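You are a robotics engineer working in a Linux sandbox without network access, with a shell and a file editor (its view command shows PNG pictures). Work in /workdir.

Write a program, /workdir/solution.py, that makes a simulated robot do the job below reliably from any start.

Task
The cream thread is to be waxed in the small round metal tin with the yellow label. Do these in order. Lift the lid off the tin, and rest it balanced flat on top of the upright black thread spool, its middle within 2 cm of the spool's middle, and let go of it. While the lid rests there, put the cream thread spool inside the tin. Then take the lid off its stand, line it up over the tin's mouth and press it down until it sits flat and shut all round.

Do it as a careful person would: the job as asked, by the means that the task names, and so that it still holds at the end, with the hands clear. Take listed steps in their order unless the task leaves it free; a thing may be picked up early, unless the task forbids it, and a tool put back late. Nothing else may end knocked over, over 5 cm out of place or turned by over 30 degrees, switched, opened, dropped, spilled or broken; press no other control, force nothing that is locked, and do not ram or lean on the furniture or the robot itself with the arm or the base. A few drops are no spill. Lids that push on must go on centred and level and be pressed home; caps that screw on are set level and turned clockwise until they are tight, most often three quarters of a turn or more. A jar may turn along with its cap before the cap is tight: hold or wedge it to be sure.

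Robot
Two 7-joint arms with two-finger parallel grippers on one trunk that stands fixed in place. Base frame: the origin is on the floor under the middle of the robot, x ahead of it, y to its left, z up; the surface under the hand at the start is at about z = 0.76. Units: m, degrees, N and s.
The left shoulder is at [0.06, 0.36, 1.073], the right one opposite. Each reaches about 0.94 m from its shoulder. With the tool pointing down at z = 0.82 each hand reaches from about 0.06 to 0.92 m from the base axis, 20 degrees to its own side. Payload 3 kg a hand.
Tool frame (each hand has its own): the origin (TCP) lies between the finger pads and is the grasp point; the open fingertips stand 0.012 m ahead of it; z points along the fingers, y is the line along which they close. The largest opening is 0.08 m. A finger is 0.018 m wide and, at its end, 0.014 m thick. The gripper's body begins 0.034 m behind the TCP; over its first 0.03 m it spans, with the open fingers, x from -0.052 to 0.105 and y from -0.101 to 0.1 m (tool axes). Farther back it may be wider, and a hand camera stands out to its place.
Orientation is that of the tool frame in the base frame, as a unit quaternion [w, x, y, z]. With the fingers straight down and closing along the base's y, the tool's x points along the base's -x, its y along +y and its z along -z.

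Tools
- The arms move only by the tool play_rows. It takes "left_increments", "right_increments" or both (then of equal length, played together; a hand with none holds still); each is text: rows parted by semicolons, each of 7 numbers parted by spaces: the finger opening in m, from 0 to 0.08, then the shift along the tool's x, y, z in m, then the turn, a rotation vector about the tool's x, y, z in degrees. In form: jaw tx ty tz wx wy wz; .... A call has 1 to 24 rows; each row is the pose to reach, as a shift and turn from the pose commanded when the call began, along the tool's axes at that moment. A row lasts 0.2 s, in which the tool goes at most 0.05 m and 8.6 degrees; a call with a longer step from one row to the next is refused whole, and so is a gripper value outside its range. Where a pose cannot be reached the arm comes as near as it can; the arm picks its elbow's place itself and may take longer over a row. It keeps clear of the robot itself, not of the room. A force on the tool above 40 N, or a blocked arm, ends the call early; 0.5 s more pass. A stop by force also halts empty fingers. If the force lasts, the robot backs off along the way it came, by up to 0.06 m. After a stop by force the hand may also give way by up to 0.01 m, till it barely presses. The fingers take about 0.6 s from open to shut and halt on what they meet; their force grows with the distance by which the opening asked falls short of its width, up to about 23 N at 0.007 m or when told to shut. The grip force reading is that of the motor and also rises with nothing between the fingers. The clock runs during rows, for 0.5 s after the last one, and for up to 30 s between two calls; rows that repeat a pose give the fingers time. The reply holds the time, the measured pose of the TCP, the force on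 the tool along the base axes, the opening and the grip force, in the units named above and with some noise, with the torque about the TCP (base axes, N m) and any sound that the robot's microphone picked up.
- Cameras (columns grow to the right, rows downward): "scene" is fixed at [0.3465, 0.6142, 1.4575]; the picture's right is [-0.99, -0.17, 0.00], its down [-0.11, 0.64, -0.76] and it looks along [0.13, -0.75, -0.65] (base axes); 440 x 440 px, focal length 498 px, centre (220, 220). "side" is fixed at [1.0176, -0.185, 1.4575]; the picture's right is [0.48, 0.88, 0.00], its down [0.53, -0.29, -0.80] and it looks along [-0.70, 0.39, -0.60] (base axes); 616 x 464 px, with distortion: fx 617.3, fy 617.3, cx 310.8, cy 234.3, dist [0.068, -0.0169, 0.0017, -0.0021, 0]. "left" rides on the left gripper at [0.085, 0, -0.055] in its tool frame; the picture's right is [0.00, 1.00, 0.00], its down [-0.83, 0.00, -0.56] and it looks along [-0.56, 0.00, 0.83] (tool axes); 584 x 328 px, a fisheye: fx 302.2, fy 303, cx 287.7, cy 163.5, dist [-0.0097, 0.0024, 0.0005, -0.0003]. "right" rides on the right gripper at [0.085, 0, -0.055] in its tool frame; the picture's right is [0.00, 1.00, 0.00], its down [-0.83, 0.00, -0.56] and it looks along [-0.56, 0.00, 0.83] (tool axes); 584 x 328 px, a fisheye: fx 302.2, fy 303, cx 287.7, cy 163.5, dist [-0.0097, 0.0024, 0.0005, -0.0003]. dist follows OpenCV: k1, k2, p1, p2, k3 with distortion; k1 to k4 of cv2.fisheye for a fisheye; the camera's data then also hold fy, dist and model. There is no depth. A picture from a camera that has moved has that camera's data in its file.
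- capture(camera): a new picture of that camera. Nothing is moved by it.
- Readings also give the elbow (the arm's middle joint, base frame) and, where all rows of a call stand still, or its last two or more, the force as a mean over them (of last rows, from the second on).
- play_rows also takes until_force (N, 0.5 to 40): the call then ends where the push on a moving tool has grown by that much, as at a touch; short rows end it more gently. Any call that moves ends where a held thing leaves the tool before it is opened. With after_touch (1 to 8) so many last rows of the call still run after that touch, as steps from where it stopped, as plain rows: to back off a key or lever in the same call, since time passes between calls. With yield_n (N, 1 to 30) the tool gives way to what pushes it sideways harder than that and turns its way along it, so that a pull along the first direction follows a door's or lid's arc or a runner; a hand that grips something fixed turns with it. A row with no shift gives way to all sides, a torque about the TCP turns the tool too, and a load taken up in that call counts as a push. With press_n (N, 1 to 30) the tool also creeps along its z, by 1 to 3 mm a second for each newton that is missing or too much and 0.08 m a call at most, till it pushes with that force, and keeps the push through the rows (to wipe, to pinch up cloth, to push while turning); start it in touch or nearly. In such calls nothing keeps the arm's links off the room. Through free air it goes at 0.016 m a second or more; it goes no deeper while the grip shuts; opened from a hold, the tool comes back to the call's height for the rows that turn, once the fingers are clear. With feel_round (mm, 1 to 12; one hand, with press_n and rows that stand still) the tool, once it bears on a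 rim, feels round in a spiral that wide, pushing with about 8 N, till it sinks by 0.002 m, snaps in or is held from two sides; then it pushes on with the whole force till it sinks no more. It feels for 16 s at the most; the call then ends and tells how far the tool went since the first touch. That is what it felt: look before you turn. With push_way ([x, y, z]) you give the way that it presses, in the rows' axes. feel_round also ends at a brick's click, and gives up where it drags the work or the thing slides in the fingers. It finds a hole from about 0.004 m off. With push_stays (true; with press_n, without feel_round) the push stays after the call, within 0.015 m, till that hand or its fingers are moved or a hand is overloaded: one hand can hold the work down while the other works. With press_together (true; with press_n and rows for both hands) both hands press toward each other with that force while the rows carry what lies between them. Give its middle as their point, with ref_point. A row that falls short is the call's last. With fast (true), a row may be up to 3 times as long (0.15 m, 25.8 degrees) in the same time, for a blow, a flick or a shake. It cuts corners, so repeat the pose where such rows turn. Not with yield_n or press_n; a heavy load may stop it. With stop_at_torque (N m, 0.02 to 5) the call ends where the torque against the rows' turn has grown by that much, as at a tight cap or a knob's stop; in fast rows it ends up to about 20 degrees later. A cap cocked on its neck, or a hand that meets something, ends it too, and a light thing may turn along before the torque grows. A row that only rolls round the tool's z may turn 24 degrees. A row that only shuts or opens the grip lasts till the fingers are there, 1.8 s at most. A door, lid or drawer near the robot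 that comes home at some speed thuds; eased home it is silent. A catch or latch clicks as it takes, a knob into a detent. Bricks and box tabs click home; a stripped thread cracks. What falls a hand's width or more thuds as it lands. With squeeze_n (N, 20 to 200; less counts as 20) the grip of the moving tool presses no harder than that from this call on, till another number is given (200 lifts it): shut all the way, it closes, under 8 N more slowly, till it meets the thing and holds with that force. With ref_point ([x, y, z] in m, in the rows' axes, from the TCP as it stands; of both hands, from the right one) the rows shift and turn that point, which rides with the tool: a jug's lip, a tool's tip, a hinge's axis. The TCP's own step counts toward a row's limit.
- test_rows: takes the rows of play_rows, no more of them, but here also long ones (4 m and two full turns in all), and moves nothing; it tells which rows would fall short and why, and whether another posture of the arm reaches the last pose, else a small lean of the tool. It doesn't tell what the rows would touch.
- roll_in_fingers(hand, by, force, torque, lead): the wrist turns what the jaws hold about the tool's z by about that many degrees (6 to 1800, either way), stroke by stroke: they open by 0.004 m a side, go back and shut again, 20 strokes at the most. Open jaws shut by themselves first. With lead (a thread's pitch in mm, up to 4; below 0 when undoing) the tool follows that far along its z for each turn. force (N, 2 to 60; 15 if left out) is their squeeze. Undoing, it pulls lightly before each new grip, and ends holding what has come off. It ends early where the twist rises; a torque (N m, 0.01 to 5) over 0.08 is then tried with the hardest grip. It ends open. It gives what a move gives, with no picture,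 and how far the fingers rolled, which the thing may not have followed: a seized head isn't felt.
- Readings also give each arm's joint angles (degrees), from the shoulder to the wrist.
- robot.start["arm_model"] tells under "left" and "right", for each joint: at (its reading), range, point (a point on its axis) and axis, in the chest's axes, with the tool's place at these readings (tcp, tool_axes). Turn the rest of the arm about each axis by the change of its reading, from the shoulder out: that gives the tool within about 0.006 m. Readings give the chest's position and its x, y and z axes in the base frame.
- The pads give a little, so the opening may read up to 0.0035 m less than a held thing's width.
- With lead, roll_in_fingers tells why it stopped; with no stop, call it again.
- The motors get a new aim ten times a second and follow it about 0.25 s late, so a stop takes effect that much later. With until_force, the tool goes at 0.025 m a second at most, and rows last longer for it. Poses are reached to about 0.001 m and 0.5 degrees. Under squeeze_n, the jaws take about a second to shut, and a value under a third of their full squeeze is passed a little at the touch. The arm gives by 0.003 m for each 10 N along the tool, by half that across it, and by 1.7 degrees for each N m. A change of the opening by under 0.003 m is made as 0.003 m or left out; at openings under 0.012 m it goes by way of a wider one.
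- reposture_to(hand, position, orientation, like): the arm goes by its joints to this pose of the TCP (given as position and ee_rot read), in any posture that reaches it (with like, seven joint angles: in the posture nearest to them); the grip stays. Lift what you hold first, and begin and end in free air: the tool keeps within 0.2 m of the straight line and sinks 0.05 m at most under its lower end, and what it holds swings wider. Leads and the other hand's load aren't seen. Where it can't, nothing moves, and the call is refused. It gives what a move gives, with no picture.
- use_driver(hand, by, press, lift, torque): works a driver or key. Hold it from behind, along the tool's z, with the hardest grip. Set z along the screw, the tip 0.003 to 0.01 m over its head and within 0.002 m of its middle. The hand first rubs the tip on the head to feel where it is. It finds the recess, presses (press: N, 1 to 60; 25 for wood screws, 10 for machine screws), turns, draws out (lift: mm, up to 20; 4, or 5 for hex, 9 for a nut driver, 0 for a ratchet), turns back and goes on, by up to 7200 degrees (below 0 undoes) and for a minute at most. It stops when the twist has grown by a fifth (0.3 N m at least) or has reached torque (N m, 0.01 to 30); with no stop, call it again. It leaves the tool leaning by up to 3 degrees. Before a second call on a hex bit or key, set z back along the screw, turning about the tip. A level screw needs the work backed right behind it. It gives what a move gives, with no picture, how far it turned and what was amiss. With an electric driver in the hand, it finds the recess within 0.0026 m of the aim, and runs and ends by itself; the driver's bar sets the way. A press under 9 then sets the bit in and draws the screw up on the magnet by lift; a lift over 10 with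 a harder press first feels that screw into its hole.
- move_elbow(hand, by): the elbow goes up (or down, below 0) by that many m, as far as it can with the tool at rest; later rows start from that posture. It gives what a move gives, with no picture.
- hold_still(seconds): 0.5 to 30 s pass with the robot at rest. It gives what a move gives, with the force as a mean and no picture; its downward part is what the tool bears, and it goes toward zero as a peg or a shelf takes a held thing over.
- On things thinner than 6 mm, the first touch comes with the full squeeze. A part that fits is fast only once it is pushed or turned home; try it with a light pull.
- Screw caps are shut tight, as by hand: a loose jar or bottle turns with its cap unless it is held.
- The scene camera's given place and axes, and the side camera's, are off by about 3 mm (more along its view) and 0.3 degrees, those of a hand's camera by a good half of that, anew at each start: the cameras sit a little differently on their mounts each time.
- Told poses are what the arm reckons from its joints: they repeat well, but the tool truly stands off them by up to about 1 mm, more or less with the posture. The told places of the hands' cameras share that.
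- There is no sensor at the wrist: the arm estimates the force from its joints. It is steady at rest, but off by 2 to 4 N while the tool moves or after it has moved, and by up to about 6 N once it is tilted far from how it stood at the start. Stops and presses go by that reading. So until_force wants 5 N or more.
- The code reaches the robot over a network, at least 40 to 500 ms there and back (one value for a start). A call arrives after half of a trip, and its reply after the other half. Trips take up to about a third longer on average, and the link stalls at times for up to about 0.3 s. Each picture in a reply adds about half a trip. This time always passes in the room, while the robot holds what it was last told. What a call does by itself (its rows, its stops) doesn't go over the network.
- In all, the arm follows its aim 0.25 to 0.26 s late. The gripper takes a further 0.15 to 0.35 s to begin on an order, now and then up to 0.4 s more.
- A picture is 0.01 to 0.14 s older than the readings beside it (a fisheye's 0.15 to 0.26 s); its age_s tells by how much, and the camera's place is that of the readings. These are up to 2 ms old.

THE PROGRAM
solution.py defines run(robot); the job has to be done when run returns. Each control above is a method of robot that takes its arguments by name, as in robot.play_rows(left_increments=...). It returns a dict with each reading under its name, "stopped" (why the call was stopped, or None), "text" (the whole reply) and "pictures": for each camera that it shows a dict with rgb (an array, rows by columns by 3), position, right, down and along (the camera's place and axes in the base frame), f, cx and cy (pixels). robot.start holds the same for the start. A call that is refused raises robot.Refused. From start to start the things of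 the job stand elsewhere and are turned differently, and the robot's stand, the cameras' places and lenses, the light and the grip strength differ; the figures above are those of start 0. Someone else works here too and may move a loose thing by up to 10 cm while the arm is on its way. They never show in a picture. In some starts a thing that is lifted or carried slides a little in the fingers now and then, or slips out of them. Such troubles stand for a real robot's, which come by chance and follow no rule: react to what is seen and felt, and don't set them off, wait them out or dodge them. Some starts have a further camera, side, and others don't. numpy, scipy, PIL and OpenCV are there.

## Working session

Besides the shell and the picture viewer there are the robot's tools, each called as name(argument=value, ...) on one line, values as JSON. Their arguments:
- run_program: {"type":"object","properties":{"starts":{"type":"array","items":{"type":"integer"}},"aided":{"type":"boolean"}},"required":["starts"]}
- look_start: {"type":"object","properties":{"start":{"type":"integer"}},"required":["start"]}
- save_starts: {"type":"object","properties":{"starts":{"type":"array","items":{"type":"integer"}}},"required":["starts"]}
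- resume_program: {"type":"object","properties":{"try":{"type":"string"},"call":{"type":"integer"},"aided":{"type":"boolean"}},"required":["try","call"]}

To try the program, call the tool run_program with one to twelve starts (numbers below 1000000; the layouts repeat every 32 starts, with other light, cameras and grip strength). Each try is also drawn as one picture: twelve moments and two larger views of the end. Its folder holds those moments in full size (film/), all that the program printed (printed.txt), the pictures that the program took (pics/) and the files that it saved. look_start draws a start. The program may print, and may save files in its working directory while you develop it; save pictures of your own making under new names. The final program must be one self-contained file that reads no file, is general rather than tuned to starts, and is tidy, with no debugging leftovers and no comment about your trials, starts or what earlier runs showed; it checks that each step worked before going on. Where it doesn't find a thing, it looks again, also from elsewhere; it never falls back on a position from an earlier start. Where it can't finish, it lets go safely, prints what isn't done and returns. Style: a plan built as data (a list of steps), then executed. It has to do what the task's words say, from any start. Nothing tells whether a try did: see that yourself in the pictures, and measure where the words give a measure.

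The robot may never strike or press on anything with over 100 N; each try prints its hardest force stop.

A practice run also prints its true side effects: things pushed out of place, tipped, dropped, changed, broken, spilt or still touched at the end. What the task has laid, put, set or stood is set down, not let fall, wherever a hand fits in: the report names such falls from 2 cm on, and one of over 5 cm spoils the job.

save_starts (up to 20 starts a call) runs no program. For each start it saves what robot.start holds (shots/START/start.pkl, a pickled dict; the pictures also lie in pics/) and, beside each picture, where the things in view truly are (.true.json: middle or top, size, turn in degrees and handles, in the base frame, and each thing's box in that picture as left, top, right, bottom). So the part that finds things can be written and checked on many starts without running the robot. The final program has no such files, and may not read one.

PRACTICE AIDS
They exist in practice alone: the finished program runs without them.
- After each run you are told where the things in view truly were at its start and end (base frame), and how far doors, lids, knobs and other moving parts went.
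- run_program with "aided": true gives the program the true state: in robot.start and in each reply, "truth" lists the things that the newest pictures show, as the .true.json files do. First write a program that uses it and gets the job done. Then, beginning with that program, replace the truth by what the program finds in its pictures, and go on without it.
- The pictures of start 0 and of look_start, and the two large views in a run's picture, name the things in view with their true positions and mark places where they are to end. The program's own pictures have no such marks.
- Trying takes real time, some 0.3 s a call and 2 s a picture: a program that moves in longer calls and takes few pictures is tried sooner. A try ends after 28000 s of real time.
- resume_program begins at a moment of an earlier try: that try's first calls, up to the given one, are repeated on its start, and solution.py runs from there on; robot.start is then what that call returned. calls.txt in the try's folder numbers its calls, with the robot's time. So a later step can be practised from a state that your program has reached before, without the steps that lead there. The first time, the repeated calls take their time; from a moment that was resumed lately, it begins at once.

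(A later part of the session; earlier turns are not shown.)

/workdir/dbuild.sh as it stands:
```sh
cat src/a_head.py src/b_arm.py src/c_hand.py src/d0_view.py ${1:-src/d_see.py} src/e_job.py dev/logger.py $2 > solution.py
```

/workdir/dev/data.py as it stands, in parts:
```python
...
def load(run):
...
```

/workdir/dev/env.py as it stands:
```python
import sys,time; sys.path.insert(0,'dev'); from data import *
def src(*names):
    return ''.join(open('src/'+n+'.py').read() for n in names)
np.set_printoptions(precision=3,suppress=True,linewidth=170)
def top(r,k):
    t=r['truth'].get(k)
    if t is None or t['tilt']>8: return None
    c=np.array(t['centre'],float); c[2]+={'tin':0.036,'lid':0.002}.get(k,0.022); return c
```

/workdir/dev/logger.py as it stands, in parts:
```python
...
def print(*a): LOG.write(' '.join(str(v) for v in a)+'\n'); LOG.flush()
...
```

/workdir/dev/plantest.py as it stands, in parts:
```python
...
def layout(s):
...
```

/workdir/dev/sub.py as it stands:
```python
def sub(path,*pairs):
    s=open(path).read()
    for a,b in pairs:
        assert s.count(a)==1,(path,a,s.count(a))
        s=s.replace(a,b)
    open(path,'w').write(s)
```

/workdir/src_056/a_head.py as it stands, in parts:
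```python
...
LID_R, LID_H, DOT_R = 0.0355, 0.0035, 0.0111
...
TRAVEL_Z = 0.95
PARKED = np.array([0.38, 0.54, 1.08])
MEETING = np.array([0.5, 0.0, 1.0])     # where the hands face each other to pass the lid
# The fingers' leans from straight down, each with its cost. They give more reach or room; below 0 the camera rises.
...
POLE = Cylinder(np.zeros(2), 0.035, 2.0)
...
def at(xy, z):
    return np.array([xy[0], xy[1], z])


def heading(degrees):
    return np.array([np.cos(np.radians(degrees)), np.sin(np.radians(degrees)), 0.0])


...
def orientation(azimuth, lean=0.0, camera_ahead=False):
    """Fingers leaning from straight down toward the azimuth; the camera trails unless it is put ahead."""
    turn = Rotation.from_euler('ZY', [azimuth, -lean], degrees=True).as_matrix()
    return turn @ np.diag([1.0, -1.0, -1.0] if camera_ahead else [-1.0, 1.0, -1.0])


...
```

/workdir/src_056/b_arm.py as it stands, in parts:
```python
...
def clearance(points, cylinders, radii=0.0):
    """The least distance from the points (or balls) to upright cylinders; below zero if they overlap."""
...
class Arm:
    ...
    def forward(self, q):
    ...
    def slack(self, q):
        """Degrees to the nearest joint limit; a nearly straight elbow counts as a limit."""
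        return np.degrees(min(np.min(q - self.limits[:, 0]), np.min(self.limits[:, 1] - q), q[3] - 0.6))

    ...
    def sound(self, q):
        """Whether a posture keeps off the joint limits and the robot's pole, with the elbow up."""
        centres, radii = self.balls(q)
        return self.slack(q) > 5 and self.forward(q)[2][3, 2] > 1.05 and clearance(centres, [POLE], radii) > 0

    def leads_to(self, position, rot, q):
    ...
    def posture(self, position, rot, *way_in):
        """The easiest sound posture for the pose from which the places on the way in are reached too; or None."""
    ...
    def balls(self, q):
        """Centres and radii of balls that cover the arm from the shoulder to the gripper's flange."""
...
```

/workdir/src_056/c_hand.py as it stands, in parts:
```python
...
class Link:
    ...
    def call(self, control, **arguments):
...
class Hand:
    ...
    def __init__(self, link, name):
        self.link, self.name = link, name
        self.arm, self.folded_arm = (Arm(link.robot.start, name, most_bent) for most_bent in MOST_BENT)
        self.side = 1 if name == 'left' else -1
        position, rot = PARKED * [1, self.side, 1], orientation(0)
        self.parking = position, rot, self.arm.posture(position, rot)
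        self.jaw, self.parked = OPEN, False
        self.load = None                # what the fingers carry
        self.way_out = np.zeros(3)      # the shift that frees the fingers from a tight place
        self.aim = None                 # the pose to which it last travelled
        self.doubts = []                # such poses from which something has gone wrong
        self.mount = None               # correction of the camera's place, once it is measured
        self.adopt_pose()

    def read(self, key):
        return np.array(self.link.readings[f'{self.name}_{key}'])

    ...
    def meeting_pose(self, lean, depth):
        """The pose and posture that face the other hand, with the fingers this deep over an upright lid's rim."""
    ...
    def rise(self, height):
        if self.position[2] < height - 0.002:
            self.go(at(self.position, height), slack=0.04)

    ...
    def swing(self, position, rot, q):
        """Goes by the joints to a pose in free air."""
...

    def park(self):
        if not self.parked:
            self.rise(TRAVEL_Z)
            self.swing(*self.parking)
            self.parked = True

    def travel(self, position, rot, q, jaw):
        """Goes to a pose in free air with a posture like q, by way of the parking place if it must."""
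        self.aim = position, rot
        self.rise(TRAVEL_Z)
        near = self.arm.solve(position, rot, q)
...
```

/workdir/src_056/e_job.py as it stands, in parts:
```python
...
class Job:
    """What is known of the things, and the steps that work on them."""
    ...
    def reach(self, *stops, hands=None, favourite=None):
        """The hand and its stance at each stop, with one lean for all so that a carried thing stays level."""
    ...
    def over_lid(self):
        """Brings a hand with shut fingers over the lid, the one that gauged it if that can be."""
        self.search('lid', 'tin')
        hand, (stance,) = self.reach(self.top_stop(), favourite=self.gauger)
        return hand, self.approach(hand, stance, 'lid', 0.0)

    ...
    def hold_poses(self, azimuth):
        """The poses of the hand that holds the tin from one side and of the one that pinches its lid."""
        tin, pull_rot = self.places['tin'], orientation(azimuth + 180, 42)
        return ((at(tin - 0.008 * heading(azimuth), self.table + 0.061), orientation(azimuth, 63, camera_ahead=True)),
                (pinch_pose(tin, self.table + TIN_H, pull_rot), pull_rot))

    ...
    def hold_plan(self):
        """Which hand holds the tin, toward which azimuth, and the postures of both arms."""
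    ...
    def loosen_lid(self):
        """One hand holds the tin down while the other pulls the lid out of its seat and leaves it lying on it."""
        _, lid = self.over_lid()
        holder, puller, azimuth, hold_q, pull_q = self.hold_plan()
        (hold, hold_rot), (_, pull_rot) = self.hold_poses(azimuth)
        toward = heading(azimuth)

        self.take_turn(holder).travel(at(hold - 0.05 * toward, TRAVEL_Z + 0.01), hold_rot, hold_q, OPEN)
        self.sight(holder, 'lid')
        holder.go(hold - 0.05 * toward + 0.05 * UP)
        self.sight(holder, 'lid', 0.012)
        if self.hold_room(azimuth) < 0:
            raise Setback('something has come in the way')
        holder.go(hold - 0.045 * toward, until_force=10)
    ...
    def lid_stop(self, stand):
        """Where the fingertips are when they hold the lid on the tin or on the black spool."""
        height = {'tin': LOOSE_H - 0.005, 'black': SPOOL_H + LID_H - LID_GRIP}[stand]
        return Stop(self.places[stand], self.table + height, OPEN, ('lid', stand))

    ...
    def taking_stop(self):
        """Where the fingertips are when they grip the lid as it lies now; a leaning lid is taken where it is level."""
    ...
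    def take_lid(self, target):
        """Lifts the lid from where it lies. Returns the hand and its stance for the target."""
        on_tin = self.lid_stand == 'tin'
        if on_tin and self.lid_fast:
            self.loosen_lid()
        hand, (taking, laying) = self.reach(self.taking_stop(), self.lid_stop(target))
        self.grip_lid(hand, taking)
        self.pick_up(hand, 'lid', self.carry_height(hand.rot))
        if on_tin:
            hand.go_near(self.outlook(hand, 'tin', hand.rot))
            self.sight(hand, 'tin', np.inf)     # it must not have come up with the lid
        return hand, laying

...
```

View /workdir/runs/056_start185/film.png

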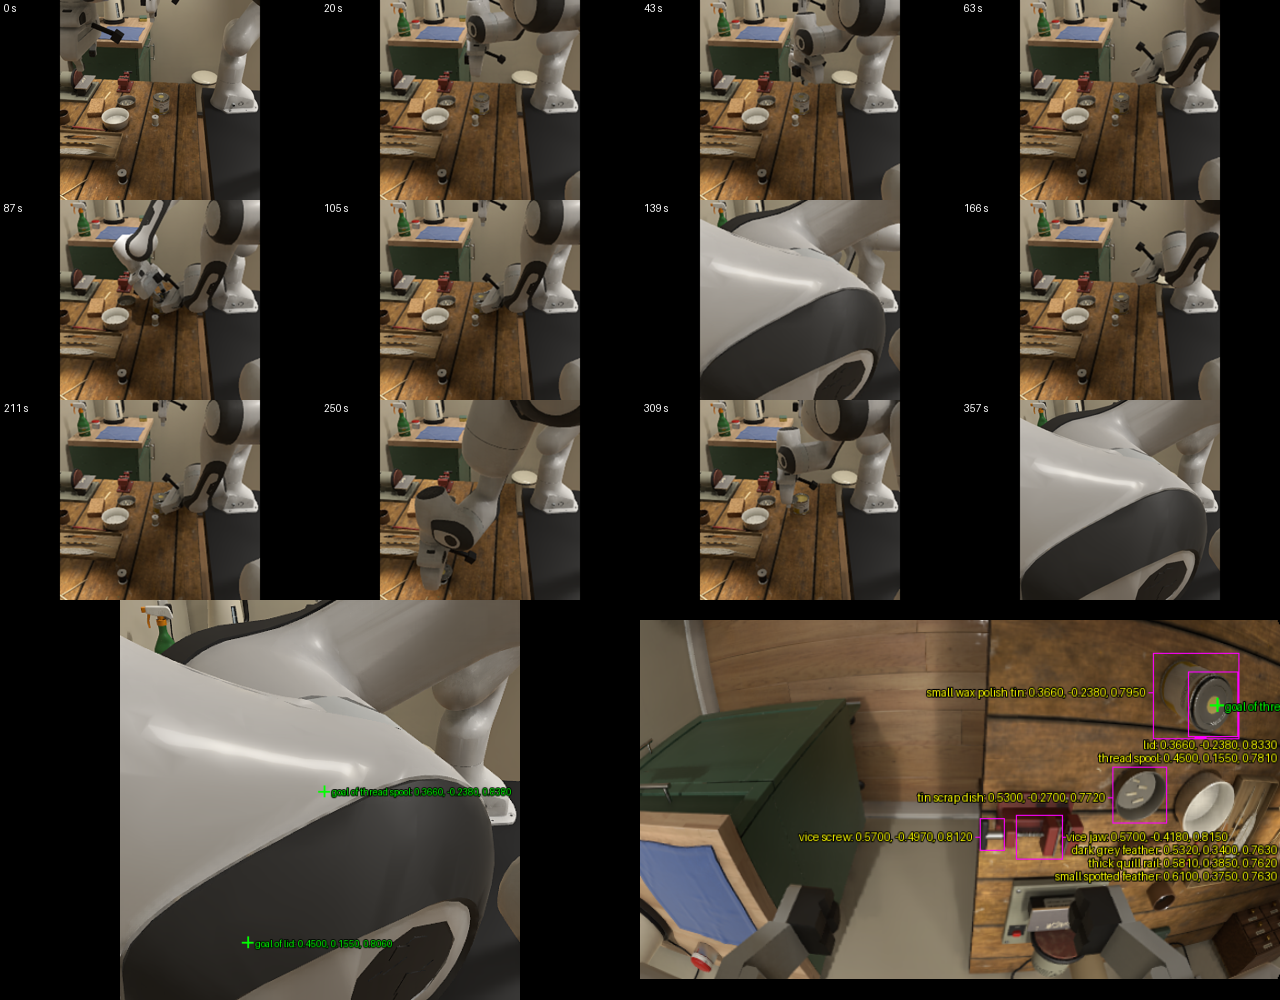

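```bash
cd /workdir && cat > /tmp/hp2.py <<'E'
import sys
exec(open('dev/plantest.py').read().split("if __name__")[0])
import multiprocessing as mp
np.set_printoptions(suppress=True,precision=2,linewidth=160)
def one(s):
    job=layout(s); out=f'{s} {job.places["tin"][:2]} farthest x {max(job.places[k][0] for k in ("tin","black","cream")):.2f}'
    for n in range(3):
        h,p,az,hq,pq=job.hold_plan(); c,r=h.arm.balls(hq); low=c[:,2]-r
        k=np.argmin(low[:18]); far=c[low<.86]; rr=r[low<.86]
        out+=f' | {h.name[0]} {az} low {low[k]:.3f}@{c[k,:2]} xmax {np.max(far[:,0]+rr):.2f}'
        hold,pull=job.hold_poses(az); h.doubts.append((at(hold[0]-.05*heading(az),.96),hold[1]))
        h.doubts.append(h.doubts[-1])
    return out
with mp.Pool(2) as p:
    for r in p.imap(one,range(32)): print(r)
E
python /tmp/hp2.py | sed 's/0\././g'; python - <<'E'
import json
for n in sorted(__import__('glob').glob('/workdir/runs/056_start185/pics/*_right.json'))[:5]: print(n[-14:],json.load(open(n))['position'],json.load(open(n))['along'])
E
```

```text
0 [.46 .02] farthest x .46 | r 0 low .909@[ .29 -.09] xmax .39 | l 0 low .915@[.31 .05] xmax .39 | r 0 low .909@[ .29 -.09] xmax .39
1 [ .38 -.21] farthest x .45 | l -15 low .907@[ .24 -.13] xmax .32 | l -30 low .912@[ .26 -.1 ] xmax .33 | r 90 low .917@[ .36 -.36] xmax .44
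2 [ .28 -.11] farthest x .45 | l -45 low .917@[.18 .01] xmax .24 | r 120 low .917@[ .34 -.25] xmax .43 | l -45 low .917@[.18 .01] xmax .24
3 [ .37 -.03] farthest x .49 | l 15 low .912@[ .21 -.04] xmax .31 | r -30 low .908@[ .17 -.04] xmax .32 | l -30 low .918@[.25 .06] xmax .32
4 [.44 .01] farthest x .65 | r 0 low .911@[ .27 -.09] xmax .37 | l 0 low .914@[.29 .04] xmax .37 | r 75 low .917@[ .38 -.13] xmax .46
5 [ .42 -.1 ] farthest x .42 | l -15 low .913@[ .28 -.04] xmax .35 | r -15 low .916@[ .27 -.09] xmax .35 | l -15 low .913@[ .28 -.04] xmax .35
6 [.41 .07] farthest x .41 | r 0 low .904@[ .24 -.04] xmax .34 | r -15 low .896@[.21 .01] xmax .35 | l 0 low .917@[.26 .09] xmax .34
7 [ .44 -.07] farthest x .44 | l -15 low .915@[ .29 -.01] xmax .37 | l -75 low .916@[.38 .07] xmax .46 | r -15 low .913@[ .25 -.13] xmax .37
8 [ .36 -.01] farthest x .47 | l 15 low .913@[ .2  -.02] xmax .30 | r -30 low .906@[ .16 -.02] xmax .31 | l -30 low .918@[.23 .07] xmax .31
9 [.43 .  ] farthest x .43 | r -15 low .905@[ .24 -.06] xmax .36 | l 0 low .914@[.27 .03] xmax .36 | r 75 low .917@[ .37 -.14] xmax .45
10 [ .31 -.06] farthest x .40 | r -30 low .915@[ .12 -.06] xmax .26 | l -30 low .917@[.18 .03] xmax .26 | r -30 low .915@[ .12 -.06] xmax .26
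11 [ .37 -.05] farthest x .44 | l 15 low .911@[ .21 -.06] xmax .30 | l -30 low .917@[.24 .04] xmax .31 | r -30 low .911@[ .17 -.06] xmax .31
12 [.29 .01] farthest x .50 | l 30 low .914@[ .14 -.04] xmax .24 | l 30 low .914@[ .14 -.04] xmax .24 | r 90 low .917@[ .31 -.15] xmax .35
13 [ .32 -.1 ] farthest x .44 | l 15 low .910@[ .15 -.1 ] xmax .25 | r -30 low .917@[ .17 -.03] xmax .26 | l 15 low .910@[ .15 -.1 ] xmax .25
14 [ .44 -.07] farthest x .45 | l -15 low .915@[ .3  -.01] xmax .37 | l -75 low .916@[.38 .07] xmax .46 | r -15 low .912@[ .25 -.13] xmax .37
15 [ .66 -.18] farthest x .81 | r 75 low .906@[ .57 -.32] xmax .68 | l -75 low .870@[ .5  -.03] xmax .68 | l -60 low .890@[ .47 -.08] xmax .65
16 [ .55 -.17] farthest x .63 | r 75 low .913@[ .48 -.32] xmax .58 | l -75 low .896@[ .4  -.04] xmax .58 | l -15 low .907@[ .41 -.09] xmax .49
17 [ .36 -.15] farthest x .46 | l -30 low .915@[ .24 -.05] xmax .31 | r 75 low .756@[ .27 -.38] xmax .42 | l -30 low .915@[ .24 -.05] xmax .31
18 [ .42 -.07] farthest x .42 | l 0 low .912@[ .27 -.04] xmax .35 | r 75 low .917@[ .37 -.21] xmax .44 | r 15 low .918@[ .28 -.12] xmax .36
19 [ .7  -.08] farthest x .85 | r 75 low .901@[ .61 -.22] xmax .73 | l -75 low .866@[.54 .07] xmax .73 | l -60 low .885@[.51 .02] xmax .70
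20 [ .24 -.09] farthest x .46 | r 120 low .918@[ .31 -.23] xmax .39 | r 120 low .918@[ .31 -.23] xmax .39 | r 120 low .918@[ .31 -.23] xmax .39
21 [ .26 -.14] farthest x .42 | r 120 low .918@[ .33 -.27] xmax .41 | r 120 low .918@[ .33 -.27] xmax .41 | r 120 low .918@[ .33 -.27] xmax .41
22 [ .36 -.04] farthest x .41 | l 15 low .912@[ .2  -.05] xmax .30 | l -30 low .917@[.24 .05] xmax .31 | r -30 low .910@[ .17 -.05] xmax .31
23 [.37 .01] farthest x .45 | r -15 low .907@[ .18 -.05] xmax .31 | l 15 low .914@[.22 .  ] xmax .31 | r 30 low .918@[ .25 -.07] xmax .32
24 [ .37 -.18] farthest x .46 | l -30 low .914@[ .25 -.08] xmax .32 | l 0 low .906@[ .21 -.13] xmax .30 | r 90 low .917@[ .36 -.33] xmax .43
25 [ .36 -.24] farthest x .45 | l -15 low .905@[ .22 -.15] xmax .30 | r 60 low .758@[ .22 -.44] xmax .36 | r 105 low .917@[ .39 -.39] xmax .47
26 [ .28 -.17] farthest x .43 | r 120 low .918@[ .34 -.31] xmax .42 | l -45 low .916@[ .18 -.05] xmax .24 | r 120 low .918@[ .34 -.31] xmax .42
27 [ .24 -.12] farthest x .44 | r 120 low .918@[ .31 -.26] xmax .39 | r 120 low .918@[ .31 -.26] xmax .39 | r 120 low .918@[ .31 -.26] xmax .39
28 [.41 .  ] farthest x .48 | r -15 low .906@[ .22 -.06] xmax .35 | l 0 low .914@[.26 .03] xmax .34 | l -75 low .917@[.36 .14] xmax .43
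29 [.3  .01] farthest x .41 | l 30 low .914@[ .15 -.05] xmax .25 | l 30 low .914@[ .15 -.05] xmax .25 | r 30 low .918@[ .17 -.08] xmax .25
30 [ .31 -.06] farthest x .45 | l 15 low .912@[ .15 -.07] xmax .24 | r -30 low .915@[ .16 -.01] xmax .26 | l 15 low .912@[ .15 -.07] xmax .24
31 [.41 .07] farthest x .42 | r 0 low .904@[ .24 -.04] xmax .34 | r -15 low .896@[.21 .01] xmax .34 | l 0 low .917@[.26 .09] xmax .34
000_right.json [0.3299, -0.4198, 1.1851] [0.5614, 0.0021, -0.8276]
118_right.json [0.3315, -0.2975, 1.0606] [0.2393, 0.4204, -0.8752]
121_right.json [0.3309, -0.2973, 0.9717] [0.245, 0.4188, -0.8744]
125_right.json [0.3328, -0.2927, 0.9214] [0.2448, 0.4191, -0.8743]
```

```bash
cd /workdir && python - <<'E'
exec(open('dev/sub.py').read())
sub('src/b_arm.py',
('''        """Whether a posture keeps off the joint limits and the robot's pole, with the elbow up."""
        centres, radii = self.balls(q)
        return self.slack(q) > 5 and self.forward(q)[2][3, 2] > 1.05 and clearance(centres, [POLE], radii) > 0
''','''        """Whether a posture keeps off the joint limits and the robot's pole, with the forearm well over the bench."""
        (centres, radii), (elbow, wrist) = self.balls(q), self.forward(q)[2][3:5]
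        return self.slack(q) > 5 and elbow[2] > 1.05 and wrist[2] > 0.92 and clearance(centres, [POLE], radii) > 0
'''))
sub('src/a_head.py',
("PARKED = np.array([0.38, 0.54, 1.08])\n","PARKED, MIDWAY = np.array([[0.38, 0.54, 1.08], [0.48, 0.06, 1.0]])      # of the left hand; the right one mirrors them\n"))
sub('src/c_hand.py',
('''        position, rot = PARKED * [1, self.side, 1], orientation(0)
        self.parking = position, rot, self.arm.posture(position, rot)
''','''        self.parking, self.midway = ((position, orientation(0), self.arm.posture(position, orientation(0)))
                                     for position in np.array([PARKED, MIDWAY]) * [1, self.side, 1])
'''),
('''    def park(self):
        if not self.parked:
            self.rise(TRAVEL_Z)
            self.swing(*self.parking)
''','''    def park(self):
        """Goes to its own side, by way of the middle of the bench if it must."""
        if not self.parked:
            self.rise(TRAVEL_Z)
            try:
                self.swing(*self.parking)
            except Setback:
                self.swing(*self.midway)
                self.swing(*self.parking)
'''))
sub('src/e_job.py',
('''leaves it lying on it."""
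        _, lid = self.over_lid()
''','''leaves it lying on it."""
        if not self.lid_fast:
            return
        _, lid = self.over_lid()
'''),
("        if on_tin and self.lid_fast:\n            self.loosen_lid()\n","        if on_tin:\n            self.loosen_lid()\n"))
E
cat src/a_head.py src/b_arm.py src/c_hand.py src/d0_view.py src/d_see.py src/e_job.py > /tmp/final.py; awk 'length>120' /tmp/final.py
python dev/plantest.py | tail -32 | sed 's/ [0-9.]*s$//; s/\])[0-9]*\//]/g; s/\][0-9]*\/[0-9]*/]/g' > /tmp/pc.txt; diff /tmp/pb.txt /tmp/pc.txt; python /tmp/hp2.py | sed 's/0\././g' | grep -c "low \.[0-7]\|low \.8[0-4]"; python /tmp/hp2.py | sed 's/0\././g' | grep "^17 \|^25 "
python - <<'E'
s=open('/tmp/final.py').read()+'''

def run(robot):
    job = Job(robot); call = job.link.call
    def logged(control, **a):
        try: r = call(control, **a)
        except Setback as e: print(control, e); raise
        print(control, r['left_position'], r['stopped']); return r
    job.link.call = logged
    job.hands[0].park()
    print([np.degrees(h.midway[2]).round() for h in job.hands], [job.hands[k].meeting_pose(l, LID_H)[2] is not None for k in (0,1) for l in (0,14,-14,25,-25)])
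'''
open('solution.py','w').write(s)
E
```

```text
0
17 [ .36 -.15] farthest x .46 | l -30 low .915@[ .24 -.05] xmax .31 | l -30 low .915@[ .24 -.05] xmax .31 | r 90 low .917@[ .35 -.3 ] xmax .41
25 [ .36 -.24] farthest x .45 | l -15 low .905@[ .22 -.15] xmax .30 | r 105 low .917@[ .39 -.39] xmax .47 | l -15 low .905@[ .22 -.15] xmax .30
```

resume_program(try="056_start185", call=84)

```text
start 185: the program ran to its end; ended at 116 s after 3 calls; force stops 0; side effects: none; picture: runs/057_start185/film.png
truly, at the start (base frame, m): small wax polish tin middle [0.365, -0.24, 0.795], turned 102.0 degrees; lid middle [0.365, -0.24, 0.833], turned 102.0 degrees; thread spool middle [0.451, 0.155, 0.781], turned 23.0 degrees; thread spool middle [0.38, -0.135, 0.781], turned 138.0 degrees; vice jaw middle [0.57, -0.418, 0.815], slid to 0.0 (shut 0.0, open 0.012); vice screw middle [0.57, -0.497, 0.812], turned to 0.0 degrees (shut 0.0, open 1440.0); white goose feather middle [0.63, 0.054, 0.77], turned -1.0 degrees; barred tail feather middle [0.634, 0.013, 0.77], turned 0.0 degrees; long feather tray middle [0.63, 0.015, 0.77], turned -90.0 degrees; black-tipped feather middle [0.638, -0.026, 0.769], turned 1.0 degrees; white soaking dish middle [0.545, -0.13, 0.78], turned -90.0 degrees; art brush middle [0.67, -0.08, 0.765], turned -2.0 degrees; waste quill stub middle [0.512, -0.278, 0.766], turned -105.0 degrees; tin scrap dish middle [0.53, -0.27, 0.772], turned -90.0 degrees; waste quill stub middle [0.536, -0.278, 0.766], turned -81.0 degrees; waste quill stub middle [0.524, -0.262, 0.766], turned -93.0 degrees
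truly, at the end (base frame, m): small wax polish tin middle [0.365, -0.239, 0.795], turned 103.0 degrees; lid middle [0.366, -0.239, 0.835], turned 103.0 degrees; thread spool middle [0.451, 0.155, 0.781], turned 23.0 degrees; thread spool middle [0.38, -0.135, 0.781], turned 138.0 degrees; vice screw middle [0.57, -0.497, 0.812], turned to 0.0 degrees (shut 0.0, open 1440.0); vice jaw middle [0.57, -0.418, 0.815], slid to 0.0 (shut 0.0, open 0.012); pencil middle [0.575, 0.625, 0.764], turned 3.0 degrees; dark grey feather middle [0.532, 0.34, 0.763], turned 65.0 degrees; plywood gluing jig middle [0.545, 0.735, 0.765], turned -90.0 degrees; thick quill rail middle [0.581, 0.385, 0.762], turned -112.0 degrees; thread spool middle [0.34, 0.25, 0.781], turned -90.0 degrees; waste quill stub middle [0.512, -0.278, 0.766], turned -105.0 degrees; small spotted feather middle [0.61, 0.375, 0.763], turned 6.0 degrees; waste quill stub middle [0.536, -0.278, 0.766], turned -81.0 degrees; tin scrap dish middle [0.53, -0.27, 0.772], turned -90.0 degrees; curved long quill middle [0.65, 0.391, 0.762], turned -4.0 degrees
truly, parts that move: vice jaw slides from 0 (shut) to 12 (open) mm: 0 at the start, 0 to 0 on the way, 0 at the end; vice screw turns from 0 (shut) to 1440 (open) degrees: 0 at the start, 0 to 0 on the way, 0 at the end
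reposture_to reposture_to was refused: it found no way there; nothing moved
reposture_to [0.4803, 0.0603, 1.0] None
reposture_to [0.3796, 0.5404, 1.0803] None
[array([ 35.,  -0.,   0., 130.,   0.,  50.,  36.]), array([ 35.,  -0.,   0., 130.,   0.,  50.,  36.])] [True, True, True, True, True, True, True, True, True, True]
```

```bash
cd /workdir && cat > /tmp/far.py <<'E'
__name__='x'
exec(open('dev/plantest.py').read())
for s in (15,19):
    job=layout(s); out=[]
    for p in ((.72,.05),(.76,.1),(.8,.15),(.78,-.02),(.84,.2),(.86,.15)):
        job.places['lid']=at(p,.7635)
        try: h,st=job.reach(job.taking_stop(),job.lid_stop('tin')); out.append('%d:%.3f'%(st[0].lean,h.arm.forward(st[0].q)[2][4,2]))
        except Setback: out.append('X')
    print(s,*out)
E
python /tmp/far.py; sed -i 's/wrist\[2\] > 0.92/wrist[2] > 0.88/' src/b_arm.py; python /tmp/far.py; python /tmp/hp2.py | sed 's/0\././g' | grep -o "low \.[0-9]*" | sort | head -3
cat src/a_head.py src/b_arm.py src/c_hand.py src/d0_view.py src/d_see.py src/e_job.py > solution.py; awk 'length>120' solution.py; cp -r src src_058; cp solution.py solution_058.py
```

```text
15 0:0.979 14:0.953 14:0.955 14:0.954 14:0.955 14:0.954
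19 0:0.979 0:0.979 0:0.979 25:0.955 14:0.953 14:0.956
15 0:0.979 14:0.953 14:0.955 14:0.954 14:0.955 14:0.954
19 0:0.979 0:0.979 0:0.979 25:0.955 14:0.953 14:0.956
low .866
low .870
low .885
```

```bash
cd /workdir && cmp solution.py solution_058.py && wc -l solution.py && python -c "import ast;ast.parse(open('solution.py').read())" && grep -n -i "truth\|open(\|debug" solution.py | head
```

```text
1355 solution.py
```

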